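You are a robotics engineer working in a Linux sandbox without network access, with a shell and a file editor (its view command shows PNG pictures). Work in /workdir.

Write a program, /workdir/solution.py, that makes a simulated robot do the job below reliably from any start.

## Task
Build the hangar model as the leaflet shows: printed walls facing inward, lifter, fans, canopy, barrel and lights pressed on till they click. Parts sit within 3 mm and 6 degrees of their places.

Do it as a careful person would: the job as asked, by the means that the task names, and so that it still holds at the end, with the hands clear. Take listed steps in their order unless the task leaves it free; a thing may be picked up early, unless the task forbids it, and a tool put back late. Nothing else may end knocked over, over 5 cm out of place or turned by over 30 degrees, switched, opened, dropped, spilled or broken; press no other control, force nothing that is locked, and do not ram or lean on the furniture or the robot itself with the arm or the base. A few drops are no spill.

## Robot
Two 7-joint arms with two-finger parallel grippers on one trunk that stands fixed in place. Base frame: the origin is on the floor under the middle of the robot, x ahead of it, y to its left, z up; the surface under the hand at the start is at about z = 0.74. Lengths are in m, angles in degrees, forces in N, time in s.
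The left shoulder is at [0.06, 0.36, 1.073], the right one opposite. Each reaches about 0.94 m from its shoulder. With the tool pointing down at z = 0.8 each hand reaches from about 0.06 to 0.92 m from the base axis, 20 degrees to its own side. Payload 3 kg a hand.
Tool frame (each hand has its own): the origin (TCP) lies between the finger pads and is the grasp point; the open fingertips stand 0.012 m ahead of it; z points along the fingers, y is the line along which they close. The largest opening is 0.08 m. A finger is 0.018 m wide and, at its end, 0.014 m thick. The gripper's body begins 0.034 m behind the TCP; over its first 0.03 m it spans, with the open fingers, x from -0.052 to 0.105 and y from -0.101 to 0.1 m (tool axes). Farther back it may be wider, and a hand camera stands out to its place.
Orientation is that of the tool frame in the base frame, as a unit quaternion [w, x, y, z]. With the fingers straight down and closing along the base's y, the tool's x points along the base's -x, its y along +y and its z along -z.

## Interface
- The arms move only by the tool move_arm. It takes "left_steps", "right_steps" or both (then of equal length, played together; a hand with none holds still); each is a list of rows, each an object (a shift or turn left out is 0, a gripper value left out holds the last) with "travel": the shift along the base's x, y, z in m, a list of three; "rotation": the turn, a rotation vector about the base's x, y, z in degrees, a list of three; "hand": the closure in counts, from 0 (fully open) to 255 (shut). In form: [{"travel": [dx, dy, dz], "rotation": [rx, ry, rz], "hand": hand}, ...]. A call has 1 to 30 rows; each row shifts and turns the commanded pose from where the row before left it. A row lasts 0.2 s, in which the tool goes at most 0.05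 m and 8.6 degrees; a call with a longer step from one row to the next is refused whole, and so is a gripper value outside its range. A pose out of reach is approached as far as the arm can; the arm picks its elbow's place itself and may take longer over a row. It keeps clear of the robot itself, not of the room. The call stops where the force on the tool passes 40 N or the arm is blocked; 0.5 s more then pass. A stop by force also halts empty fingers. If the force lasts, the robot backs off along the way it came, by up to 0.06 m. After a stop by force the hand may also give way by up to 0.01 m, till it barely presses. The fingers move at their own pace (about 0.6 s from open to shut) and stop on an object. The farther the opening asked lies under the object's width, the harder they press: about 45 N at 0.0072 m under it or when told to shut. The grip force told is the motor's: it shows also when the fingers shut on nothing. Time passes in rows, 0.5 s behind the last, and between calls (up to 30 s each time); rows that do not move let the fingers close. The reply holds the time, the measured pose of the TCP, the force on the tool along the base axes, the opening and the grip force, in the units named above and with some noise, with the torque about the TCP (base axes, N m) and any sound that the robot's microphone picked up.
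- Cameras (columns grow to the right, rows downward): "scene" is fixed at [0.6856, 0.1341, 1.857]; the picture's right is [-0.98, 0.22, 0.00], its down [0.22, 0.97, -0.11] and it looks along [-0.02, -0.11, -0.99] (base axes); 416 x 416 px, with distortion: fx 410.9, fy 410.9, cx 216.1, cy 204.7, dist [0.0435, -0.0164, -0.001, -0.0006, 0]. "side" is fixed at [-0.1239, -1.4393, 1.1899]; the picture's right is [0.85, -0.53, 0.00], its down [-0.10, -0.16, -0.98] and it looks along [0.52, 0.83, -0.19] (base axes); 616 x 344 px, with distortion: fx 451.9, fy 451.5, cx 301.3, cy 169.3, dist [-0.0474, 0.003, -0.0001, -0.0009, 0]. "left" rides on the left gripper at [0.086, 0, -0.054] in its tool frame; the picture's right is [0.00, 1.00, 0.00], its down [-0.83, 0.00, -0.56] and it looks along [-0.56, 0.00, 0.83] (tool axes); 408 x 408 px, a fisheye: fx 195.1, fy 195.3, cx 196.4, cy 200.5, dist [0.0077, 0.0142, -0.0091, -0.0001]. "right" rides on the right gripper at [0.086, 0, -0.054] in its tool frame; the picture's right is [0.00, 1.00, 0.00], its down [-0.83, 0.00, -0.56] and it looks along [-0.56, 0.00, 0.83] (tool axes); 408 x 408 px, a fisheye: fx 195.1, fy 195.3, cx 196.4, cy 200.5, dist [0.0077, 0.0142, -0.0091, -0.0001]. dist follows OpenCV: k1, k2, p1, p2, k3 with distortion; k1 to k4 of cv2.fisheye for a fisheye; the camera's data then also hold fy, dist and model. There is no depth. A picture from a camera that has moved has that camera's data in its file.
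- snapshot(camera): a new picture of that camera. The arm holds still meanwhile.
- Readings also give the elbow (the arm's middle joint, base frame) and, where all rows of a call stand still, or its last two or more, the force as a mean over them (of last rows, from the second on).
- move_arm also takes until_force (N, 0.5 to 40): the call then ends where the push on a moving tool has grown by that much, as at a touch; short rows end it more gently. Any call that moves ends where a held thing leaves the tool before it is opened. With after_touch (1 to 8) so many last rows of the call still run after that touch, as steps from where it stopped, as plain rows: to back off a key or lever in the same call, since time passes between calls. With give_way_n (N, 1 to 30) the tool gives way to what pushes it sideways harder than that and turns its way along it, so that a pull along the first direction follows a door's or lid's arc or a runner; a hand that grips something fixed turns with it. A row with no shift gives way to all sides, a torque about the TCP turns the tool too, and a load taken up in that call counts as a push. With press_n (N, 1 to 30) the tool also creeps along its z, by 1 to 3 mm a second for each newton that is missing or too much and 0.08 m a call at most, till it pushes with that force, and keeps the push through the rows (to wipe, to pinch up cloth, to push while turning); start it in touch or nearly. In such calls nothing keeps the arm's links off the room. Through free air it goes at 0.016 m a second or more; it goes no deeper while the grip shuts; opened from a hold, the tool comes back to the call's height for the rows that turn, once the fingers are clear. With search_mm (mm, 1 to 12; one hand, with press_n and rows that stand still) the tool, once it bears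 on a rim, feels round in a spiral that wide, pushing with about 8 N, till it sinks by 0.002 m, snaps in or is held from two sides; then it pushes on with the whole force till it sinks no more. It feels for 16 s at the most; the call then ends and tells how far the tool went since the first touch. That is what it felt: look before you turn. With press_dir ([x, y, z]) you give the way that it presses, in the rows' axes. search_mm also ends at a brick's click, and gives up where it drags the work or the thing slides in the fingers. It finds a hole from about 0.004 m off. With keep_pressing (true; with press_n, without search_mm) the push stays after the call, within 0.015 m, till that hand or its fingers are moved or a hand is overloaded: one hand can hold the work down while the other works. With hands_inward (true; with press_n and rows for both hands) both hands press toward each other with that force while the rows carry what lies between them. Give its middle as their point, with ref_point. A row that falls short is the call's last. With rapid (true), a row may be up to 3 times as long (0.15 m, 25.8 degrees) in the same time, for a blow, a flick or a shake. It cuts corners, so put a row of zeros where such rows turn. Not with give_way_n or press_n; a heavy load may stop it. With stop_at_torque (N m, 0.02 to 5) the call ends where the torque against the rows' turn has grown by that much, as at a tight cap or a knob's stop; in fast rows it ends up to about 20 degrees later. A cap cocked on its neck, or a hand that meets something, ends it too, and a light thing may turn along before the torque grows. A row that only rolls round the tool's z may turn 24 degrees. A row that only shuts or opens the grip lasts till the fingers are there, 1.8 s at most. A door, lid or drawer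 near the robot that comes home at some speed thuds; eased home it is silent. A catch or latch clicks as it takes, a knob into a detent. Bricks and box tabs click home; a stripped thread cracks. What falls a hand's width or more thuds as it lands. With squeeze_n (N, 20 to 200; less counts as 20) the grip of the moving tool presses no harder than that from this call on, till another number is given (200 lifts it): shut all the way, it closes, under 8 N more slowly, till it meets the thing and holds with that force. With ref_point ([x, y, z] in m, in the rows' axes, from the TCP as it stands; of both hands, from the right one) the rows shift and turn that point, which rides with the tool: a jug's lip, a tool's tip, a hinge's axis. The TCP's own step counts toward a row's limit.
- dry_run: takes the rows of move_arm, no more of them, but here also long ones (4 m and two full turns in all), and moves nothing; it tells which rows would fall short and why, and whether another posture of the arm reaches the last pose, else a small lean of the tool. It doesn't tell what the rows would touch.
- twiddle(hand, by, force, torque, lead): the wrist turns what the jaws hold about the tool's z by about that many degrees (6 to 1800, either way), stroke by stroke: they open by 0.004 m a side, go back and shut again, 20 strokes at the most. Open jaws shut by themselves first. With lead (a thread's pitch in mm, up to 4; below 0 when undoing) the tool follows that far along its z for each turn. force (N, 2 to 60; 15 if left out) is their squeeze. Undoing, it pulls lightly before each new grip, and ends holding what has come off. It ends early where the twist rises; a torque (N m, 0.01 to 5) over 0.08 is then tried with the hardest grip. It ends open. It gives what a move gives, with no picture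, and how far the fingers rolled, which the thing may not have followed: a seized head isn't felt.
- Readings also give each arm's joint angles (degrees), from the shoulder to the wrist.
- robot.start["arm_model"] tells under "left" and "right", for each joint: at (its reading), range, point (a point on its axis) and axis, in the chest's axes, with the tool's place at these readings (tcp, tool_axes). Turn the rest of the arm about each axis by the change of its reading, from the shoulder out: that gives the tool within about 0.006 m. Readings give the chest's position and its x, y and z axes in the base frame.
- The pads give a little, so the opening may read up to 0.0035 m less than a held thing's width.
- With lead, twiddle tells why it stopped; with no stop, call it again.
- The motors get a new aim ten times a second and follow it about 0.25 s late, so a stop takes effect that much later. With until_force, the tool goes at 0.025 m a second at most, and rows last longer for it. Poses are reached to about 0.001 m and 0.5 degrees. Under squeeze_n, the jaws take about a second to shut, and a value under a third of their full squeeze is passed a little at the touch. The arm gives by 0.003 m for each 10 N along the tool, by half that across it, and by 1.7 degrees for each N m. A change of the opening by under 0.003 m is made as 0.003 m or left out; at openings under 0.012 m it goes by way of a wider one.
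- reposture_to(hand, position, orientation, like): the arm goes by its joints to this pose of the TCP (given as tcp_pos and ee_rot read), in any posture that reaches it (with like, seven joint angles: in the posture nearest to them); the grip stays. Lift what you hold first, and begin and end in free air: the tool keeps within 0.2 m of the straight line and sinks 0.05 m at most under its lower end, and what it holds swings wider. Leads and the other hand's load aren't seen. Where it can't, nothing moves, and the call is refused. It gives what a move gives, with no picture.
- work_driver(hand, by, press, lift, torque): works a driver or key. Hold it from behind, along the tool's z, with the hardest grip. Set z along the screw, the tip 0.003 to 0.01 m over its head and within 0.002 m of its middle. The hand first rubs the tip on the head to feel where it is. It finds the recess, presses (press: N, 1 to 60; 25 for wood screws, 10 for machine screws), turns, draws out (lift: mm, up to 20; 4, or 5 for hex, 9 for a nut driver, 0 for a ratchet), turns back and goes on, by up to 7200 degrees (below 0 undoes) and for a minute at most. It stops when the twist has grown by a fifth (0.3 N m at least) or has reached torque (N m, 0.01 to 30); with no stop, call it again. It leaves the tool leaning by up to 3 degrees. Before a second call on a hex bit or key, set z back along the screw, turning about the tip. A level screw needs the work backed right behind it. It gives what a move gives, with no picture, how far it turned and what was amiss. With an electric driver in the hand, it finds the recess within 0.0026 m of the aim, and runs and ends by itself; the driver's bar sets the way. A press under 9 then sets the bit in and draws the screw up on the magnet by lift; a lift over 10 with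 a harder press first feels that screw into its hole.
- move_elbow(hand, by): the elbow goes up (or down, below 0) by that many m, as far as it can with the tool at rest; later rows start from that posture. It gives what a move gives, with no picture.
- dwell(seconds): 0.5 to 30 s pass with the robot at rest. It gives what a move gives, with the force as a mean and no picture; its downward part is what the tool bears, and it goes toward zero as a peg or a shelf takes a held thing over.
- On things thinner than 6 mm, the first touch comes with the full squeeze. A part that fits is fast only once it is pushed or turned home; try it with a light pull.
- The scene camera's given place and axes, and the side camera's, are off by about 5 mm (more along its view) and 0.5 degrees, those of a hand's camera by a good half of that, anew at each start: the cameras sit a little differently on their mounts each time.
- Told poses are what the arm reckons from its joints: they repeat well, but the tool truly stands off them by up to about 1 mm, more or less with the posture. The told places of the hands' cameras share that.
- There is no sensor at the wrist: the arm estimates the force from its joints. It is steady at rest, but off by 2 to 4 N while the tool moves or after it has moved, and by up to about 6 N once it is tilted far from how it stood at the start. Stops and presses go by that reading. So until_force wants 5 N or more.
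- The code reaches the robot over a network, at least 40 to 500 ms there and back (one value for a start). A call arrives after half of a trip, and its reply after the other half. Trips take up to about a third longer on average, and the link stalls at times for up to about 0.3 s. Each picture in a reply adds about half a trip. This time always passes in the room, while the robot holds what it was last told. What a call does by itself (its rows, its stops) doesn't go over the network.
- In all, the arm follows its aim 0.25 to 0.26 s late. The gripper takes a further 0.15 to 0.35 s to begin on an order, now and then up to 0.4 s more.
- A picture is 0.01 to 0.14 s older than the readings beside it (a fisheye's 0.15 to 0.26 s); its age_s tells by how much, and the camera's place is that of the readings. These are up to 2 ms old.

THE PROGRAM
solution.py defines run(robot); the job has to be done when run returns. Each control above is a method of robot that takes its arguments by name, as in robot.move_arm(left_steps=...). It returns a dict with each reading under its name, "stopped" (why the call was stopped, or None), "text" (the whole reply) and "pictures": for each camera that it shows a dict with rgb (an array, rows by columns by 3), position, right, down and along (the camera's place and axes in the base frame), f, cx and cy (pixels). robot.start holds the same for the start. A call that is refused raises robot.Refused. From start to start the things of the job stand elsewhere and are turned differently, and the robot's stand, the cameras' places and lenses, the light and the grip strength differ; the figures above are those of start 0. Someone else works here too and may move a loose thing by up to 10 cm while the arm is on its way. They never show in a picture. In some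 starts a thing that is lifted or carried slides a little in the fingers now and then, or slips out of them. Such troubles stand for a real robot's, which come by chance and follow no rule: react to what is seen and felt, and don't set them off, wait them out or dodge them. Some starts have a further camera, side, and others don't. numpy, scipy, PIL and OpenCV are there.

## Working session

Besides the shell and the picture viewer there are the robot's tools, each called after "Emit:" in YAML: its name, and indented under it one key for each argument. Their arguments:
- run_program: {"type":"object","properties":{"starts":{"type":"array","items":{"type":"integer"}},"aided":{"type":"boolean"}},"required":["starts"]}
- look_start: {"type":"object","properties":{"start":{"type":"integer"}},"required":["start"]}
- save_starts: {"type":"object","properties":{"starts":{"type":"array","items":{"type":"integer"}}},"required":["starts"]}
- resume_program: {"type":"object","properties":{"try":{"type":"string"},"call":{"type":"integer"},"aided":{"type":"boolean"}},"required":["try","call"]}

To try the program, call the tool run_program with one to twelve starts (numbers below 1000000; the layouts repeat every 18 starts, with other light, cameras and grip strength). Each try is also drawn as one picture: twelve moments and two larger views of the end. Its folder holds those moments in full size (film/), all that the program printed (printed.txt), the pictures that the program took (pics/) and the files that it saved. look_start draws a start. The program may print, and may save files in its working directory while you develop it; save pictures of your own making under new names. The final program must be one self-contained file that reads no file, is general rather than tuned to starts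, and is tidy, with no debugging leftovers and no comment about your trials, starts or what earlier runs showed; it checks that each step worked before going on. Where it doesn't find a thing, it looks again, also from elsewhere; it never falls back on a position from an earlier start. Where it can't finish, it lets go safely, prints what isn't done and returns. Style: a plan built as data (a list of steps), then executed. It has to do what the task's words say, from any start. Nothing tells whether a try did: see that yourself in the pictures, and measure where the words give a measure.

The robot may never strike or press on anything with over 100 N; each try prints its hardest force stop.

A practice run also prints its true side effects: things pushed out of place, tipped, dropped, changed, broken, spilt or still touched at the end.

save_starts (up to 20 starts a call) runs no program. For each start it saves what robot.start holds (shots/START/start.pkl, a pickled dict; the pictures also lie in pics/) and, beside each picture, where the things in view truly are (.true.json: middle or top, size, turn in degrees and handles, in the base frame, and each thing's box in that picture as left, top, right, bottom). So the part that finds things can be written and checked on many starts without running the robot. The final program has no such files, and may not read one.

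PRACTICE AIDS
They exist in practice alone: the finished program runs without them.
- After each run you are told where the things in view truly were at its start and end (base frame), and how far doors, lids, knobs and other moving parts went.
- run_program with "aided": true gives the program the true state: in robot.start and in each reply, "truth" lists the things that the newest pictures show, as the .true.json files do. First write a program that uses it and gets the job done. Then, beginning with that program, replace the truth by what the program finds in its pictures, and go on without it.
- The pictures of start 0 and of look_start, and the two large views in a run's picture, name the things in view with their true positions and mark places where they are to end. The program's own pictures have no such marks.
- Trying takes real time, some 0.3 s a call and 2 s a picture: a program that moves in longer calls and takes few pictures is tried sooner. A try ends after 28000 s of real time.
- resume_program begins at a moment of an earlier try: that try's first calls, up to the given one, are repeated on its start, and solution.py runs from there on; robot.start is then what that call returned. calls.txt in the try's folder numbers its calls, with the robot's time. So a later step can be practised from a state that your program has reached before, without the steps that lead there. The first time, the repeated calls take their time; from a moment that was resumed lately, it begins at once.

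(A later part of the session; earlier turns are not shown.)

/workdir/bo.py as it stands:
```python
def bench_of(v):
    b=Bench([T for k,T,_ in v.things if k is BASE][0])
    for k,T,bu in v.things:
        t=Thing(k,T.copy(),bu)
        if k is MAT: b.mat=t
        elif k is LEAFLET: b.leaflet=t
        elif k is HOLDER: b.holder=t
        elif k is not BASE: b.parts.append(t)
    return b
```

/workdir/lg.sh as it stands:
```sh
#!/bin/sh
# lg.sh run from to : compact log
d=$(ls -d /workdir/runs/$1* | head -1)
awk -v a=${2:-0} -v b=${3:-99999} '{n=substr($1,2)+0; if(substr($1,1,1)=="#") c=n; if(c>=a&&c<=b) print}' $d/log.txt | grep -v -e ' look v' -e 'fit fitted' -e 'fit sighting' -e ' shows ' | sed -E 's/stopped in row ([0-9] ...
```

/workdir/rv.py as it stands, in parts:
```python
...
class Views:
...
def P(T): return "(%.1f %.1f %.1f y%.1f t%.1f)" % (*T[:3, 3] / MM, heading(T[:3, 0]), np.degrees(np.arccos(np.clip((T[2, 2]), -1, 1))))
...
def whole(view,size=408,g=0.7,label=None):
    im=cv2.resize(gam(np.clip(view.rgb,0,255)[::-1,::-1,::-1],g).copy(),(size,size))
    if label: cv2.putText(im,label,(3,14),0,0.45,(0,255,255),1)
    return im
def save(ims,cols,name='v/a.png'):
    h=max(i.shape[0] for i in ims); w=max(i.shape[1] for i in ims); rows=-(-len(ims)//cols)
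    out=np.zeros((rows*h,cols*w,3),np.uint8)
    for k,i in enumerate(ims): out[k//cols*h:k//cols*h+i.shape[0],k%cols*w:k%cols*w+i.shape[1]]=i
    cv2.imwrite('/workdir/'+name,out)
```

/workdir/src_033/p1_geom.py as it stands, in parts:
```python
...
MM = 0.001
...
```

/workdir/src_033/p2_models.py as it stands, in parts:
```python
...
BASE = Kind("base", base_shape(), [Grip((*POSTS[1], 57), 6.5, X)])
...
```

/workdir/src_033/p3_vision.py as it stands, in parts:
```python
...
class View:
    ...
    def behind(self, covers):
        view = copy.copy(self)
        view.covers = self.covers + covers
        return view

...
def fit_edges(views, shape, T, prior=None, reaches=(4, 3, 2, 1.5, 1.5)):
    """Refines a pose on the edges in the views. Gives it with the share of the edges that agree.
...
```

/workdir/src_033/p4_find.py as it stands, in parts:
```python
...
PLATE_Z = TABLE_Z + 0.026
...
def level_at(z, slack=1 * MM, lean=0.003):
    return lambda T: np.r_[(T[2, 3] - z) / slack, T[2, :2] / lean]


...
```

Emit:
run_program:
  starts: [108,109,110,111,112,113,114]
  aided: true

```text
start 108: the program ran to its end; ended at 839 s after 350 calls; force stops 0; side effects: none; picture: runs/034_start108/film.png
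truly, at the start (base frame, m): grooved pillar middle [0.69, 0.213, 0.785], turned -145.0 degrees; grooved pillar middle [0.924, 0.374, 0.751], turned 65.0 degrees; grooved pillar middle [0.564, 0.348, 0.785], turned -24.0 degrees; grooved pillar middle [0.711, 0.267, 0.785], turned -171.0 degrees; door wall panel middle [0.696, 0.335, 0.79], turned -90.0 degrees; pipe wall panel middle [0.748, 0.335, 0.79], turned -90.0 degrees; window wall panel middle [0.8, 0.335, 0.79], turned -90.0 degrees; corner rail middle [0.903, -0.28, 0.751], turned 5.0 degrees; warning light middle [0.57, 0.004, 0.76], turned -9.0 degrees; warning light middle [0.661, -0.205, 0.76], turned -77.0 degrees; lifter hull middle [0.606, -0.128, 0.763], turned 103.0 degrees; cockpit canopy middle [0.75, -0.328, 0.757], turned 108.0 degrees; fuel barrel middle [0.717, -0.374, 0.751], turned -37.0 degrees; lift fan middle [0.609, -0.292, 0.756], turned 30.0 degrees; lift fan middle [0.604, -0.209, 0.756], turned 130.0 degrees; slotted wall holder middle [0.748, 0.335, 0.76], turned -90.0 degrees
truly, at the end (base frame, m): grooved pillar middle [0.69, 0.213, 0.785], turned -145.0 degrees; grooved pillar middle [0.924, 0.374, 0.751], turned 65.0 degrees; grooved pillar middle [0.564, 0.348, 0.785], turned -24.0 degrees; grooved pillar middle [0.711, 0.267, 0.785], turned -171.0 degrees; door wall panel middle [0.696, 0.335, 0.79], turned -90.0 degrees; pipe wall panel middle [0.748, 0.335, 0.79], turned -90.0 degrees; window wall panel middle [0.8, 0.335, 0.79], turned -90.0 degrees; corner rail middle [0.903, -0.28, 0.751], turned 5.0 degrees; warning light middle [0.57, 0.004, 0.76], turned -9.0 degrees; warning light middle [0.661, -0.205, 0.76], turned -77.0 degrees; lifter hull middle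 [0.618, -0.05, 0.774], turned -167.0 degrees; cockpit canopy middle [0.75, -0.328, 0.757], turned 108.0 degrees; fuel barrel middle [0.733, 0.11, 0.781], turned 61.0 degrees; lift fan middle [0.609, -0.292, 0.756], turned 30.0 degrees; lift fan middle [0.604, -0.209, 0.756], turned 130.0 degrees; slotted wall holder middle [0.748, 0.335, 0.76], turned -90.0 degrees
#164 trouble: the right arm: stopped in row 16 (right hand): the held thing left the tool; the commanded pose is now the measured one
#172 trouble: the base isn't to be seen
#180 trouble: the base isn't to be seen
#188 trouble: the base isn't to be seen
#196 trouble: the base isn't to be seen
#204 trouble: the base isn't to be seen
#212 trouble: the base isn't to be seen
#220 trouble: the base isn't to be seen
#228 trouble: the base isn't to be seen
#236 trouble: the base isn't to be seen
#244 trouble: the base isn't to be seen
#252 trouble: the base isn't to be seen
#260 trouble: the base isn't to be seen
#268 trouble: the base isn't to be seen
#276 trouble: the base isn't to be seen
#284 trouble: the base isn't to be seen
#292 trouble: the base isn't to be seen
#300 trouble: the base isn't to be seen
#308 trouble: the base isn't to be seen
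#316 trouble: the base isn't to be seen
#324 trouble: the base isn't to be seen
#332 trouble: the base isn't to be seen
#340 trouble: the base isn't to be seen
#348 trouble: the base isn't to be seen
Not done: the lifter isn't fitted; the fan isn't fitted; the fan isn't fitted; the canopy isn't fitted; the pillar isn't fitted; the pillar isn't fitted; the pillar isn't fitted; the pillar isn't fitted; the door wall isn't fitted; the pipe wall isn't fitted; the window wall isn't fitted; the rail isn't fitted; the light isn't fitted; the light isn't fitted; the base isn't to be seen
calls 350 views 125 clock 839.0 real 930 cpu 137

start 109: the program ran to its end; ended at 1389 s after 667 calls; force stops 0; side effects: none; picture: runs/034_start109/film.png
truly, at the start (base frame, m): grooved pillar middle [0.662, 0.105, 0.785], turned 86.0 degrees; grooved pillar middle [0.543, -0.079, 0.785], turned 163.0 degrees; grooved pillar middle [0.592, 0.28, 0.785], turned -16.0 degrees; grooved pillar middle [0.722, 0.264, 0.785], turned -52.0 degrees; door wall panel middle [0.646, 0.185, 0.79], turned -90.0 degrees; pipe wall panel middle [0.698, 0.185, 0.79], turned -90.0 degrees; window wall panel middle [0.75, 0.185, 0.79], turned -90.0 degrees; corner rail middle [0.736, -0.365, 0.755], turned -90.0 degrees; warning light middle [0.641, -0.288, 0.76], turned -86.0 degrees; warning light middle [0.576, -0.441, 0.76], turned -121.0 degrees; lifter hull middle [0.561, -0.297, 0.763], turned 29.0 degrees; cockpit canopy middle [0.652, -0.235, 0.757], turned 172.0 degrees; fuel barrel middle [0.703, -0.44, 0.765], turned -90.0 degrees; lift fan middle [0.604, -0.5, 0.747], turned -67.0 degrees; lift fan middle [0.706, -0.501, 0.746], turned 170.0 degrees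; slotted wall holder middle [0.698, 0.185, 0.76], turned -90.0 degrees
truly, at the end (base frame, m): grooved pillar middle [0.723, -0.09, 0.801], turned 0.0 degrees; grooved pillar middle [0.723, 0.005, 0.801], turned 178.0 degrees; grooved pillar middle [0.628, 0.005, 0.801], turned -1.0 degrees; grooved pillar middle [0.723, -0.185, 0.801], turned -89.0 degrees; door wall panel middle [0.723, -0.138, 0.8], turned -90.0 degrees; pipe wall panel middle [0.676, 0.005, 0.8], turned 0.0 degrees; window wall panel middle [0.723, -0.043, 0.8], turned -90.0 degrees; corner rail middle [0.676, -0.09, 0.841], turned -90.0 degrees; warning light middle [0.723, -0.185, 0.856], turned -41.0 degrees; warning light middle [0.628, 0.005, 0.856], turned -75.0 degrees; lifter hull middle [0.639, -0.117, 0.779], turned -90.0 degrees; cockpit canopy middle [0.639, -0.122, 0.793], turned -90.0 degrees; fuel barrel middle [0.683, -0.04, 0.781], turned 1.0 degrees; lift fan middle [0.598, -0.1, 0.778], turned 40.0 degrees; lift fan middle [0.68, -0.1, 0.778], turned 89.0 degrees
The hangar is built.
calls 667 views 179 clock 1388.5 real 1623 cpu 196

start 110: the program ran to its end; ended at 1874 s after 773 calls; force stops 0; side effects: none; picture: runs/034_start110/film.png
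truly, at the start (base frame, m): grooved pillar middle [0.527, 0.341, 0.785], turned -109.0 degrees; grooved pillar middle [0.869, 0.227, 0.751], turned 104.0 degrees; grooved pillar middle [0.601, 0.276, 0.785], turned 35.0 degrees; grooved pillar middle [0.529, -0.014, 0.785], turned -136.0 degrees; door wall panel middle [0.646, 0.235, 0.79], turned -90.0 degrees; pipe wall panel middle [0.698, 0.235, 0.79], turned -90.0 degrees; window wall panel middle [0.75, 0.235, 0.79], turned -90.0 degrees; corner rail middle [0.736, -0.315, 0.755], turned -90.0 degrees; warning light middle [0.585, -0.281, 0.76], turned 62.0 degrees; warning light middle [0.515, -0.285, 0.76], turned -93.0 degrees; lifter hull middle [0.559, -0.22, 0.763], turned 89.0 degrees; cockpit canopy middle [0.552, -0.41, 0.757], turned 20.0 degrees; fuel barrel middle [0.562, -0.453, 0.756], turned -132.0 degrees; lift fan middle [0.644, -0.201, 0.756], turned -34.0 degrees; lift fan middle [0.641, -0.432, 0.756], turned 101.0 degrees; hangar base middle [0.663, -0.04, 0.802], turned -90.0 degrees
truly, at the end (base frame, m): grooved pillar middle [0.723, -0.04, 0.801], turned -90.0 degrees; grooved pillar middle [0.723, -0.134, 0.801], turned 90.0 degrees; grooved pillar middle [0.723, 0.055, 0.801], turned 0.0 degrees; grooved pillar middle [0.628, 0.055, 0.801], turned 178.0 degrees; door wall panel middle [0.723, -0.087, 0.8], turned -90.0 degrees; pipe wall panel middle [0.675, 0.055, 0.8], turned 0.0 degrees; window wall panel middle [0.723, 0.007, 0.8], turned -90.0 degrees; corner rail middle [0.676, -0.04, 0.841], turned -90.0 degrees; warning light middle [0.723, -0.135, 0.856], turned 74.0 degrees; warning light middle [0.628, 0.055, 0.856], turned -76.0 degrees; lifter hull middle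 [0.639, -0.067, 0.779], turned -90.0 degrees; cockpit canopy middle [0.639, -0.071, 0.793], turned -90.0 degrees; fuel barrel middle [0.683, 0.01, 0.781], turned -145.0 degrees; lift fan middle [0.598, -0.05, 0.778], turned -41.0 degrees; lift fan middle [0.68, -0.05, 0.778], turned -69.0 degrees; slotted wall holder middle [0.697, 0.235, 0.76], turned -90.0 degrees
The hangar is built.
calls 773 views 203 clock 1873.3 real 2004 cpu 291

start 111: the program ran to its end; ended at 1652 s after 697 calls; force stops 1, the hardest at 40 N; side effects: none; picture: runs/034_start111/film.png
truly, at the start (base frame, m): grooved pillar middle [0.56, 0.408, 0.751], turned 155.0 degrees; grooved pillar middle [0.681, 0.424, 0.751], turned -94.0 degrees; grooved pillar middle [0.644, 0.176, 0.785], turned 149.0 degrees; grooved pillar middle [0.695, 0.309, 0.785], turned 69.0 degrees; door wall panel middle [0.696, 0.235, 0.79], turned -90.0 degrees; pipe wall panel middle [0.748, 0.235, 0.79], turned -90.0 degrees; window wall panel middle [0.8, 0.235, 0.79], turned -90.0 degrees; corner rail middle [0.786, -0.315, 0.755], turned -90.0 degrees; warning light middle [0.698, -0.331, 0.76], turned 4.0 degrees; warning light middle [0.633, -0.401, 0.76], turned -21.0 degrees; lifter hull middle [0.55, -0.25, 0.76], turned -143.0 degrees; cockpit canopy middle [0.708, -0.46, 0.75], turned 153.0 degrees; fuel barrel middle [0.643, -0.46, 0.755], turned -112.0 degrees; lift fan middle [0.664, -0.215, 0.756], turned -105.0 degrees; lift fan middle [0.685, -0.377, 0.756], turned 94.0 degrees; slotted wall holder middle [0.748, 0.235, 0.76], turned -90.0 degrees
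truly, at the end (base frame, m): grooved pillar middle [0.733, -0.042, 0.801], turned 2.0 degrees; grooved pillar middle [0.734, -0.136, 0.801], turned 180.0 degrees; grooved pillar middle [0.638, 0.053, 0.801], turned -179.0 degrees; grooved pillar middle [0.733, 0.053, 0.801], turned -3.0 degrees; door wall panel middle [0.734, -0.089, 0.8], turned -90.0 degrees; pipe wall panel middle [0.686, 0.053, 0.8], turned 0.0 degrees; window wall panel middle [0.732, 0.006, 0.8], turned -90.0 degrees; corner rail middle [0.686, -0.042, 0.841], turned -90.0 degrees; warning light middle [0.638, 0.053, 0.856], turned 31.0 degrees; warning light middle [0.734, -0.137, 0.856], turned 7.0 degrees; lifter hull middle [0.65, -0.069, 0.779], turned -90.0 degrees; cockpit canopy middle [0.65, -0.073, 0.793], turned -90.0 degrees; fuel barrel middle [0.693, 0.008, 0.781], turned 79.0 degrees; lift fan middle [0.609, -0.052, 0.777], turned -101.0 degrees; lift fan middle [0.691, -0.051, 0.778], turned -91.0 degrees
The hangar is built.
calls 697 views 180 clock 1651.9 real 1822 cpu 215

start 112: the program ran to its end; ended at 1388 s after 660 calls; force stops 0; side effects: none; picture: runs/034_start112/film.png
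truly, at the start (base frame, m): grooved pillar middle [0.737, 0.311, 0.785], turned -24.0 degrees; grooved pillar middle [0.527, 0.303, 0.785], turned 144.0 degrees; grooved pillar middle [0.532, 0.081, 0.785], turned 76.0 degrees; grooved pillar middle [0.465, 0.214, 0.751], turned 116.0 degrees; door wall panel middle [0.646, 0.235, 0.79], turned -90.0 degrees; pipe wall panel middle [0.698, 0.235, 0.79], turned -90.0 degrees; window wall panel middle [0.75, 0.235, 0.79], turned -90.0 degrees; corner rail middle [0.735, -0.315, 0.755], turned -90.0 degrees; warning light middle [0.643, -0.492, 0.748], turned -178.0 degrees; warning light middle [0.583, -0.374, 0.76], turned -91.0 degrees; lifter hull middle [0.535, -0.253, 0.763], turned -132.0 degrees; cockpit canopy middle [0.627, -0.277, 0.757], turned -163.0 degrees; fuel barrel middle [0.703, -0.39, 0.765], turned -90.0 degrees; lift fan middle [0.569, -0.457, 0.75], turned -13.0 degrees; lift fan middle [0.633, -0.211, 0.756], turned 84.0 degrees; slotted wall holder middle [0.698, 0.235, 0.76], turned -90.0 degrees
truly, at the end (base frame, m): grooved pillar middle [0.723, 0.056, 0.801], turned -2.0 degrees; grooved pillar middle [0.722, -0.039, 0.801], turned 179.0 degrees; grooved pillar middle [0.629, 0.056, 0.801], turned 89.0 degrees; grooved pillar middle [0.722, -0.134, 0.801], turned -90.0 degrees; door wall panel middle [0.722, -0.086, 0.8], turned -90.0 degrees; pipe wall panel middle [0.676, 0.056, 0.8], turned 0.0 degrees; window wall panel middle [0.722, 0.008, 0.8], turned -90.0 degrees; corner rail middle [0.675, -0.038, 0.841], turned -90.0 degrees; warning light middle [0.628, 0.056, 0.856], turned 50.0 degrees; warning light middle [0.722, -0.134, 0.856], turned -72.0 degrees; lifter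 hull middle [0.639, -0.066, 0.779], turned -90.0 degrees; cockpit canopy middle [0.639, -0.07, 0.794], turned -90.0 degrees; fuel barrel middle [0.683, 0.011, 0.781], turned -102.0 degrees; lift fan middle [0.598, -0.048, 0.777], turned -61.0 degrees; lift fan middle [0.68, -0.049, 0.778], turned -112.0 degrees; slotted wall holder middle [0.698, 0.235, 0.76], turned -90.0 degrees
#65 trouble: the barrel isn't where it was
The hangar is built.
calls 660 views 175 clock 1387.9 real 1614 cpu 180

start 113: the program ran to its end; ended at 1659 s after 708 calls; force stops 0; side effects: none; picture: runs/034_start113/film.png
truly, at the start (base frame, m): grooved pillar middle [0.546, 0.313, 0.751], turned 25.0 degrees; grooved pillar middle [0.639, 0.001, 0.785], turned 54.0 degrees; grooved pillar middle [0.706, 0.194, 0.785], turned -117.0 degrees; grooved pillar middle [0.616, 0.386, 0.785], turned 98.0 degrees; door wall panel middle [0.746, 0.285, 0.79], turned -90.0 degrees; pipe wall panel middle [0.798, 0.285, 0.79], turned -90.0 degrees; window wall panel middle [0.85, 0.285, 0.79], turned -90.0 degrees; corner rail middle [0.836, -0.265, 0.755], turned -90.0 degrees; warning light middle [0.64, -0.088, 0.76], turned -137.0 degrees; warning light middle [0.653, -0.35, 0.76], turned -90.0 degrees; lifter hull middle [0.626, -0.247, 0.763], turned 17.0 degrees; cockpit canopy middle [0.679, -0.385, 0.757], turned 162.0 degrees; fuel barrel middle [0.803, -0.34, 0.765], turned -90.0 degrees; lift fan middle [0.718, -0.29, 0.756], turned -90.0 degrees; lift fan middle [0.71, -0.211, 0.756], turned -75.0 degrees; slotted wall holder middle [0.798, 0.285, 0.76], turned -90.0 degrees
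truly, at the end (base frame, m): grooved pillar middle [0.782, -0.085, 0.801], turned -180.0 degrees; grooved pillar middle [0.686, 0.104, 0.801], turned 90.0 degrees; grooved pillar middle [0.781, 0.009, 0.801], turned 0.0 degrees; grooved pillar middle [0.781, 0.104, 0.801], turned 89.0 degrees; door wall panel middle [0.782, -0.038, 0.8], turned -90.0 degrees; pipe wall panel middle [0.734, 0.104, 0.8], turned 0.0 degrees; window wall panel middle [0.781, 0.056, 0.8], turned -90.0 degrees; corner rail middle [0.734, 0.009, 0.841], turned -90.0 degrees; warning light middle [0.686, 0.104, 0.856], turned -115.0 degrees; warning light middle [0.782, -0.085, 0.856], turned -87.0 degrees; lifter hull middle [0.698, -0.018, 0.779], turned -90.0 degrees; cockpit canopy middle [0.698, -0.022, 0.793], turned -90.0 degrees; fuel barrel middle [0.742, 0.06, 0.781], turned -91.0 degrees; lift fan middle [0.739, 0.0, 0.777], turned 87.0 degrees; lift fan middle [0.657, 0.0, 0.777], turned -76.0 degrees
#627 trouble: the light isn't where it was
The hangar is built.
calls 708 views 186 clock 1659.0 real 1826 cpu 196

start 114: the program ran to its end; ended at 1426 s after 681 calls; force stops 1, the hardest at 40 N; side effects: none; picture: runs/034_start114/film.png
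truly, at the start (base frame, m): grooved pillar middle [0.616, 0.352, 0.785], turned 88.0 degrees; grooved pillar middle [0.67, 0.45, 0.785], turned -156.0 degrees; grooved pillar middle [0.661, 0.231, 0.785], turned -84.0 degrees; grooved pillar middle [0.859, 0.288, 0.785], turned 146.0 degrees; door wall panel middle [0.696, 0.335, 0.79], turned -90.0 degrees; pipe wall panel middle [0.748, 0.335, 0.79], turned -90.0 degrees; window wall panel middle [0.8, 0.335, 0.79], turned -90.0 degrees; corner rail middle [0.861, -0.354, 0.751], turned 9.0 degrees; warning light middle [0.658, -0.115, 0.76], turned -19.0 degrees; warning light middle [0.741, -0.211, 0.76], turned -168.0 degrees; lifter hull middle [0.559, -0.028, 0.762], turned -87.0 degrees; cockpit canopy middle [0.59, -0.132, 0.757], turned -157.0 degrees; fuel barrel middle [0.638, -0.337, 0.761], turned 102.0 degrees; lift fan middle [0.841, -0.212, 0.756], turned 167.0 degrees; lift fan middle [0.716, -0.088, 0.756], turned 0.0 degrees; slotted wall holder middle [0.748, 0.335, 0.76], turned -90.0 degrees
truly, at the end (base frame, m): grooved pillar middle [0.678, 0.155, 0.801], turned 90.0 degrees; grooved pillar middle [0.773, 0.155, 0.801], turned -178.0 degrees; grooved pillar middle [0.773, 0.06, 0.801], turned -1.0 degrees; grooved pillar middle [0.773, -0.035, 0.801], turned -180.0 degrees; door wall panel middle [0.773, 0.013, 0.8], turned -90.0 degrees; pipe wall panel middle [0.725, 0.155, 0.8], turned 0.0 degrees; window wall panel middle [0.774, 0.108, 0.8], turned -90.0 degrees; corner rail middle [0.725, 0.06, 0.841], turned -90.0 degrees; warning light middle [0.773, -0.035, 0.856], turned -14.0 degrees; warning light middle [0.678, 0.155, 0.856], turned -128.0 degrees; lifter hull middle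 [0.689, 0.033, 0.779], turned -90.0 degrees; cockpit canopy middle [0.689, 0.028, 0.793], turned -90.0 degrees; fuel barrel middle [0.733, 0.11, 0.781], turned -76.0 degrees; lift fan middle [0.648, 0.05, 0.778], turned 178.0 degrees; lift fan middle [0.73, 0.05, 0.778], turned 111.0 degrees; slotted wall holder middle [0.748, 0.335, 0.76], turned -90.0 degrees
#135 trouble: the left arm: stopped in row 5 (left hand): the held thing left the tool; the commanded pose is now the measured one
#548 trouble: the rail isn't where it was
The hangar is built.
calls 681 views 178 clock 1425.9 real 1729 cpu 189
```

```bash
cd /workdir; ./lg.sh 034_start108 150 172 170; grep -E "^#(16[0-9]|17[0-9]) .*look v" runs/034_start108/log.txt | tr -s ' ' | tr '\n' ';'
```

```text
#150 . r 11 [-62.55 148.2 0. ] -> [607.6 -41.1 847.9] F [-1.0, 0.9, -0.8] op80.2 
#152 . r 9 [ 76.8 -54.82 0. ] -> [684.1 -96.2 848.1] F [-0.7, 0.9, -0.6] op80.2 
#153 follow lifter(606.0 -128.7 750.0 y102.9 t0.0) [v51 v52 v53]
#153 = True 0.6s
#153 = True 0.1s
#153 = True 0.0s
#153 = True 0.2s
#153 plan lifter(606.2 -128.4 749.7 y103.3 t0.0) (688.5 33.0 766.1 y-89.9 t0.1) next_transfer
#155 = T2.4 right(604.1 -119.7 770.2 y103.3 t0.0) c0.8 op48 > right(688.6 23.9 786.6 y-89.9 t0.1) c1.2 op48 True 0.1s
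#155 pick lifter(606.2 -128.4 749.7 y103.3 t0.0) right(604.1 -119.7 770.2 y103.3 t0.0) c0.8 op48
#156 . r 4 [0. 0. 0.] hand=102 -> [684.1 -96.1 848.1] F [-0.8, 0.9, -0.6] op47.9 
#157 . r 21 [-80.54 -23.39 -37.79] -> [ 603.6 -119.3 810. ] F [-0.7, 1.3, 1.0] op47.9 
#158 resting_pose lifter(606.2 -128.4 749.7 y103.3 t0.0) (606.2 -128.4 749.7 y103.3 t0.0) [v54]
#158 = True 0.1s
#158 = (606.7 -129.0 749.8 y103.4 t0.0) 0.3s
#159 . r 17 [ 0.97 -0.97 -36.75] uf=11 -> [ 604.7 -120.4 774. ] F [-0.1, 1.1, 1.0] op47.9 
#160 . r 4 [-0.13 0.13 -3.75] -> [ 604.7 -120.3 770.4] F [-0.4, 1.0, 1.7] op47.9 
#161 resting_pose lifter(606.2 -128.4 749.7 y103.3 t0.0) (606.7 -129.0 749.8 y103.4 t0.0) [v54 v55]
#161 = True 0.1s
#161 = (606.6 -128.9 750.0 y103.3 t0.0) 0.5s
#162 . r 4 [0. 0. 0.] hand=255 -> [ 604.8 -120.2 770.1] F [-0.4, 1.2, 0.7] op31.2 
#163 . r 6 [ 0. 0. 25.] -> [ 604.5 -119.6 794.6] F [-0.5, 1.0, -2.4] op31.2 
#163 fit lifter(27.5, -24, 0) right(688.6 23.9 786.6 y-89.9 t0.1) c1.2 op48
#163 insert right(688.6 23.9 786.6 y-89.9 t0.1) c1.2 op48 base(712.5 60.5 766.1 y-89.9 t0.1) 0.008 [(0.0 0.0 0.0 y0.0 t0.0) (0.0 0.0 0.0 y0.0 t0.0) (1.3 0.0 0.0 y0.0 t0.0
#164 . r 29 [ 83.6 144.61 40.41] -> [656. -31.5 856.1] F [-1.5, 0.8, -0.4] op6.5 STOP16 the held thing left the tool; the commanded pose is now the measured one
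#164 TROUBLE the right arm: STOP16 the held thing left the tool; the commanded pose is now the measured one
#164 free_hands
#165 . r 19 [-135.96 -328.48 276.8 ] -> [ 519.4 -360.7 1133.3] F [-1.0, 1.0, -1.2] op0.0 
#166 . r repo 0 0.0 hand=right position=[0.5200440000000001, -0.35997599999999996, 1.1329] orientation=[0, 0, 1, 0] like=[4.747958150334243, -17.54302587560697, -4.309780
#166 look_at_base
#167 . l 20 [ 186.72 -335.5 -200.94] -> [705.8 24.2 931.2] F [-1.4, -1.5, 0.8] op37.6 
#169 . l 10 [ 67.39 -90.03 23.13] -> [772.6 -65.8 954.6] F [-0.1, -1.7, 0.0] op37.6 
#171 . l 12 [-104.42 176.9 -23.13] -> [668.5 110.8 931.7] F [-1.7, -2.2, 0.2] op37.6 
#172 TROUBLE the base isn't to be seen
#172 free_hands
#161 look v55;#168 look v56;#170 look v57;#172 look v58;#176 look v59;#178 look v60;
```

```bash
cd /workdir && cat rv.py; cat src/p3_vision.py | sed -n 1,230p
```

```text
# helper: load a run's views
exec(open('/workdir/dev.py').read())
import pickle,glob
KINDS = {k.name: k for k in [MAT, BASE, LEAFLET, HOLDER, *WALLS, *KIT]}
SHAPES = {**{k.name: k.shape for k in KINDS.values()}, "post": POST_SHAPE, "palm": PALM, "f1": FINGERS[1], "f2": FINGERS[-1]}
def load(path):
    class Un(pickle.Unpickler):
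        def persistent_load(self, p): return {"kind": KINDS, "shape": SHAPES, "robot": {0: None}, "class": globals()}[p[0]][p[1]]
    return Un(open(path, "rb")).load()
def _vset(v, d):
    v.__dict__.update(d); v.evidences = {}
    v.rgb = cv2.GaussianBlur(np.float32(cv2.imdecode(d["png"], 1)), (0, 0), 0.7)
View.__setstate__=_vset
def _vcopy(v): w = View.__new__(View); w.__dict__.update(v.__dict__); return w
View.__copy__ = _vcopy
def rundir(r): return sorted(glob.glob('/workdir/runs/'+r))[0]
class Views:
    def __init__(s,r): s.raw=sum((load(f) for f in sorted(glob.glob(rundir(r)+'/views*.pkl'))),[])
    def __len__(s): return len(s.raw)
    def __getitem__(s,k):
        v=View.__new__(View); _vset(v,s.raw[k]); return v
def P(T): return "(%.1f %.1f %.1f y%.1f t%.1f)" % (*T[:3, 3] / MM, heading(T[:3, 0]), np.degrees(np.arccos(np.clip((T[2, 2]), -1, 1))))
def TW(A, B): t = twist_between(A, B); return "[%.2f %.2f %.2f | %.2f %.2f %.2f]" % (*t[:3] / MM, *np.degrees(t[3:]))
def crop(view,point,half=0.03,size=300,g=0.7,label=None):
    c=view.project(np.array(point)); s=size/2/(half/np.linalg.norm(view.pose[:3,3]-point)*view.focal[0])
    M=np.array([[-s,0,size/2+s*c[0]],[0,-s,size/2+s*c[1]]])
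    im=gam(np.clip(cv2.warpAffine(view.rgb,M,(size,size),flags=cv2.INTER_CUBIC),0,255)[:,:,::-1],g).copy()
    if label: cv2.putText(im,label,(3,14),0,0.45,(0,255,255),1)
    return im
def whole(view,size=408,g=0.7,label=None):
    im=cv2.resize(gam(np.clip(view.rgb,0,255)[::-1,::-1,::-1],g).copy(),(size,size))
    if label: cv2.putText(im,label,(3,14),0,0.45,(0,255,255),1)
    return im
def save(ims,cols,name='v/a.png'):
    h=max(i.shape[0] for i in ims); w=max(i.shape[1] for i in ims); rows=-(-len(ims)//cols)
    out=np.zeros((rows*h,cols*w,3),np.uint8)
    for k,i in enumerate(ims): out[k//cols*h:k//cols*h+i.shape[0],k%cols*w:k%cols*w+i.shape[1]]=i
    cv2.imwrite('/workdir/'+name,out)


# ---------------------------------------------------------------- pictures

# Mean and spread of log red/green, log blue/green and log brightness, with the plate's grey as the unit.
PAINTS = {
    "green": ((-0.40, -0.17, -0.30), (0.06, 0.04, 0.45)),
    "wood": ((0.22, -0.33, 0.10), (0.045, 0.06, 0.40)),
    "grey": ((0.00, 0.01, 0.05), (0.035, 0.04, 0.25)),
    "pale": ((0.05, -0.06, 0.10), (0.07, 0.08, 0.40)),
    "plain": ((0.015, -0.015, 0.30), (0.04, 0.04, 0.40)),
    "white": ((0.03, -0.04, 0.58), (0.06, 0.06, 0.25)),
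    "dark": ((-0.02, -0.10, -0.90), (0.11, 0.09, 0.35)),
    "iron": ((0.00, -0.07, -0.50), (0.08, 0.09, 0.45)),
    "slate": ((-0.15, 0.09, -0.75), (0.08, 0.08, 0.40)),
    "blue": ((-0.45, 0.40, -0.30), (0.15, 0.11, 0.40)),
    "red": ((0.75, -0.16, -0.30), (0.20, 0.08, 0.45)),
    "orange": ((0.48, -0.60, -0.30), (0.10, 0.18, 0.40)),
    "amber": ((0.36, -0.90, 0.10), (0.08, 0.27, 0.30)),
    "yellow": ((0.20, -1.10, 0.10), (0.06, 0.20, 0.40)),
    "leaf": ((-0.35, -0.37, -0.70), (0.15, 0.07, 0.35)),
}
GROUNDS, SHADOWY = ("green", "wood", "grey"), ("dark", "iron")
IN_SHADE = {"plain": "pale"}


def told_camera_pose(picture):
    u, _, v = np.linalg.svd(np.array([picture["right"], picture["down"], picture["along"]], float).T)
    return pose(picture["position"], u @ v)


class View:
    """A picture with its camera. Covers are (shape, pose) of what may stand in front of things."""

    def __init__(self, picture, tool, mount, opening=0.08, grey=100.0):
        self.tool, self.pose, self.grey = tool, tool @ mount, grey
        self.evidences = {}
        self.focal = np.array([picture["f"], picture.get("fy", picture["f"])], float)
        self.middle = np.array([picture["cx"], picture["cy"]], float)
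        self.lens = np.r_[np.asarray(picture.get("dist", []), float), np.zeros(5)]
        self.fisheye = picture.get("model") == "fisheye"
        self.rgb = cv2.GaussianBlur(np.asarray(picture["rgb"], np.float32), (0, 0), 0.7)
        self.covers = gripper_covers(tool, opening)

    def pixels(self, points):
        """Pixels of points given in the camera's axes."""
        x, y, z = np.moveaxis(points, -1, 0)
        k = self.lens
        if self.fisheye:
            r = np.hypot(x, y) + 1e-12
            angle = np.minimum(np.arctan2(r, z), 1.5)
            a = angle ** 2
            scale = angle * (1 + a * (k[0] + a * (k[1] + a * (k[2] + a * k[3])))) / r
            u, v = x * scale, y * scale
        else:
            x, y = np.clip(x / np.maximum(z, 1e-6), -1.2, 1.2), np.clip(y / np.maximum(z, 1e-6), -1.2, 1.2)
            a = x * x + y * y
            scale = 1 + a * (k[0] + a * (k[1] + a * k[4]))
            u = x * scale + 2 * k[2] * x * y + k[3] * (a + 2 * x * x)
            v = y * scale + 2 * k[3] * x * y + k[2] * (a + 2 * y * y)
        return np.stack([u, v], -1) * self.focal + self.middle

    def project(self, points):
        return self.pixels(apply(inverse(self.pose), points))

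    def framed(self, pixels, border=4):
        size = np.array(self.rgb.shape[1::-1])
        inside = ((pixels > border) & (pixels < size - 1 - border)).all(-1)
        if self.fisheye:
            inside &= np.linalg.norm((pixels - self.middle) / self.focal, axis=-1) < FISHEYE_RIM
        return inside

    def hidden(self, points, shape, T, margin=0.0):
        eye, local = apply(inverse(T), self.pose[:3, 3]), apply(inverse(T), points)
        near = np.linalg.norm(np.cross(unit(local - eye), shape.centre - eye), axis=1) < shape.radius + margin
        if near.any():
            near[near] = shape.hides(eye, local[near], margin)
        return near

    def uncovered(self, points):
        return ~np.any([self.hidden(points, *cover, COVER_MARGIN) for cover in self.covers], 0)

    def behind(self, covers):
        view = copy.copy(self)
        view.covers = self.covers + covers
        return view

    def colours(self, points):
        pixels = self.project(points)
        return sample(self.rgb, pixels[None])[0][self.framed(pixels) & self.uncovered(points)]

    def mask(self, covers):
        """1 where neither the view's own covers nor these are in the picture."""
        mask = np.uint8(self.framed(np.indices(self.rgb.shape[1::-1]).T)).copy()
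        for shape, T in self.covers + covers:
            to_camera = inverse(self.pose) @ T
            for outline in (apply(to_camera, outline) for solid in shape.solids for outline in solid.outlines):
                if outline[:, 2].max() > 0:
                    cv2.fillPoly(mask, [np.int32(np.round(self.pixels(outline)))], 0)
        return np.float32(cv2.erode(mask, np.ones((5, 5))))

    def evidence(self, paint):
        """A picture of how much each pixel speaks for (1) or against (-1) the paint."""
        if paint not in self.evidences:
            tone = cv2.transform(np.log(self.rgb / np.float32(self.grey) + 0.1),
                                 np.float32([[1, -1, 0], [0, -1, 1], [1 / 3] * 3]))
            alike = "grey" if paint == "iron" else paint
            own = np.max([likeness(tone, name) for name in {paint, IN_SHADE.get(paint, paint)}], 0)
            ground = sum(likeness(tone, other) for other in GROUNDS if other != alike)
            most = 0.3 if paint in SHADOWY else 1
            self.evidences[paint] = np.minimum((own - ground) / (own + ground + 0.03), most)
        return self.evidences[paint]


def likeness(tone, paint):
    mean, spread = np.float32(PAINTS[paint])
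    return (1 + (((tone - mean) / spread) ** 2).sum(-1) / 5) ** -4


FISHEYE_RIM = 1.08
COVER_MARGIN = 1.0 * MM


def sample(image, pixels, how=cv2.INTER_LINEAR):
    pixels = np.float32(pixels)
    return cv2.remap(image, pixels[..., 0], pixels[..., 1], how, borderMode=cv2.BORDER_REPLICATE)


@dataclass
class Matches:
    """Edge points of a shape, each with the edge found for it in a picture."""
    pixels: np.ndarray
    normals: np.ndarray
    slopes: np.ndarray
    offsets: np.ndarray
    weights: np.ndarray
    lengths: np.ndarray
    index: np.ndarray


def match_edges(view, shape, T, reach):
    """Searches across each visible edge of the shape, up to reach pixels to both sides."""
    to_camera = inverse(view.pose) @ T
    eye = inverse(to_camera)[:3, 3]
    sight = unit(eye - shape.edge)
    a, b = (sight * shape.face_a).sum(1), (sight * shape.face_b).sum(1)
    index = np.flatnonzero((a * b < 0) | (shape.sharp & (np.minimum(a, b) > 0.15)))
    index = index[view.framed(view.pixels(apply(to_camera, shape.edge[index])))]
    index = index[~shape.hides(eye, shape.edge[index], -0.05 * MM)]
    index = index[view.uncovered(apply(T, shape.edge[index]))]
    if len(index) < 4:
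        return None
    points = shape.edge[index]
    pixels = view.pixels(apply(to_camera, points))
    rates = (view.pixels(apply(to_camera, points[:, None] + 1e-5 * np.eye(3))) - pixels[:, None]) / 1e-5
    run = np.einsum("nk,nkj->nj", shape.step[index], rates)
    tangents = unit(run)
    normals = np.c_[tangents[:, 1], -tangents[:, 0]]
    slope = np.einsum("nkj,nj->nk", rates, normals)

    count = int(np.ceil(2 * reach)) + 1
    steps = np.arange(-count - 4, count + 5) / 2
    line = pixels[:, None] + steps[:, None] * normals[:, None]
    colours = sum(sample(view.rgb, line + k * tangents[:, None], cv2.INTER_CUBIC) for k in (-1, 0, 1)) / 3
    level = np.abs(colours).mean(1, keepdims=True) + 1
    colours = colours ** 2 / (2 * level)  # In linear light a blurred edge is steepest at its true place.
    rise = colours[:, 6:-2] - colours[:, 2:-6]
    ridge = 2 * colours[:, 4:-4] - colours[:, 8:] - colours[:, :-8]
    tint = shape.tint[index]
    strength = np.einsum("nsc,nc->ns", np.where(shape.stroke[index, None, None], ridge, rise), tint)
    hue = rise - unit(colours[:, 4:-4]) * (rise * unit(colours[:, 4:-4])).sum(2, keepdims=True)
    plain = np.sqrt((rise ** 2).sum(2) + HUE_WEIGHT * (hue ** 2).sum(2))
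    strength = np.where(tint.any(1)[:, None], strength, plain)

    before, here, after = strength[:, :-2], strength[:, 1:-1], strength[:, 2:]
    places = steps[5:-5] + 0.25 * (after - before) / np.maximum(2 * here - before - after, 1e-6)
    faint = 4 + 0.045 * np.linalg.norm(level, axis=2)
    merit = np.where((here >= before) & (here > after) & (here > 3), here ** 2 / (here ** 2 + faint ** 2), 0)
    best = (merit * np.exp(-0.5 * (steps[5:-5] / reach) ** 2)).argmax(1)
    rows = np.arange(len(index))
    found = merit[rows, best]
    return Matches(pixels, normals, np.c_[slope, np.cross(points, slope)], np.where(found > 0, places[rows, best], 0),
                   found, np.minimum(np.linalg.norm(run, axis=1), 4.0), index)


HUE_WEIGHT = 4.0


def fit_edges(views, shape, T, prior=None, reaches=(4, 3, 2, 1.5, 1.5)):
    """Refines a pose on the edges in the views. Gives it with the share of the edges that agree.

    A prior maps a pose to residuals, in standard deviations."""
    share = 0.0
    for reach in reaches:
        found = [m for m in (match_edges(view, shape, T, reach) for view in views) if m]
        if not found:
            return T, 0.0
        slopes, offsets, weights, lengths = (np.concatenate([getattr(m, name) for m in found])
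                                             for name in ("slopes", "offsets", "weights", "lengths"))
        stiffness, pull = np.diag([1 / 0.01 ** 2] * 3 + [1 / 0.2 ** 2] * 3), np.zeros(6)
        if prior:
            now = prior(T)
            rates = np.array([prior(nudged(T, 1e-5 * e)) - now for e in np.eye(6)]).T / 1e-5
            stiffness, pull = stiffness + rates.T @ rates, -rates.T @ now
        twist = np.zeros(6)
        for width in (reach, reach / 2, reach / 3, reach / 3):
            w = weights * lengths / (1 + ((offsets - slopes @ twist) / width) ** 2) ** 2
            twist = np.linalg.solve(stiffness + slopes.T @ (slopes * w[:, None]), pull + slopes.T @ (w * offsets))
        T = nudged(T, twist)
        share = (lengths * weights * np.exp(-0.5 * ((offsets - slopes @ twist) / 0.7) ** 2)).sum() / lengths.sum()
    return T, share


def print_score(views, shape, T):
    """The length of the shape's print that the views bear out, less a share of what they ought to show."""
    found = filter(None, (match_edges(view, shape, T, 1.5) for view in views))
    return sum((m.lengths * (m.weights * np.exp(-0.5 * m.offsets ** 2) - 0.3))[shape.tint[m.index].any(1)].sum()
               for m in found)


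def crosswise_support(view, shape, T):
    """The length of the edges that agree, and of all. Those across the picture count most: a slide moves them."""
    m = match_edges(view, shape, T, 1.5)
    if not m:
        return 0.0, 0.0
    lengths = m.lengths * (0.25 + m.normals[:, 1] ** 2)
    return (lengths * m.weights * np.exp(-m.offsets ** 2)).sum(), lengths.sum()
```

```bash
cd /workdir && python3 - <<'E'
exec(open('rv.py').read()); exec(open('bo.py').read())
V=Views('034_start108')
for k in (56,57,58):
    v=V[k]; b=bench_of(v)
    T,s=fit_edges([v.behind([p.cover for p in b.parts])],BASE.shape,b.base.pose,level_at(PLATE_Z,MM,0.002),(6,4,3,2,1.5))
    print(k,P(T),s,[x for x in V.raw[k]['truth'] if 'hull' in x['name'] or 'base' in x['name']])
save([whole(V[k],500,label='v%d'%k) for k in (56,57,58)],3)
E
```

```text
56 (712.3 60.5 765.4 y-90.0 t0.0) 0.7344340764601242 [{'name': 'lifter hull', 'centre': [0.618, -0.05, 0.774], 'size': [0.071, 0.104, 0.026], 'yaw': -167.0, 'tilt': 23, 'foot_top_z': [0.745, 0.802]}, {'name': 'hangar base', 'centre': [0.713, 0.06, 0.802], 'size': [0.24, 0.17, 0.105], 'yaw': -90.0, 'tilt': 0, 'foot_top_z': [0.75, 0.855]}]
57 (712.1 61.1 766.0 y-90.0 t0.2) 0.7779290630712055 [{'name': 'lifter hull', 'centre': [0.618, -0.05, 0.774], 'size': [0.071, 0.104, 0.026], 'yaw': -167.0, 'tilt': 23, 'foot_top_z': [0.745, 0.802]}, {'name': 'hangar base', 'centre': [0.713, 0.06, 0.802], 'size': [0.24, 0.17, 0.105], 'yaw': -90.0, 'tilt': 0, 'foot_top_z': [0.75, 0.855]}]
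58 (711.8 60.1 765.6 y-90.0 t0.1) 0.6806377238237163 [{'name': 'lifter hull', 'centre': [0.618, -0.05, 0.774], 'size': [0.071, 0.104, 0.026], 'yaw': -167.0, 'tilt': 23, 'foot_top_z': [0.745, 0.802]}, {'name': 'hangar base', 'centre': [0.713, 0.06, 0.802], 'size': [0.24, 0.17, 0.105], 'yaw': -90.0, 'tilt': 0, 'foot_top_z': [0.75, 0.855]}]
```

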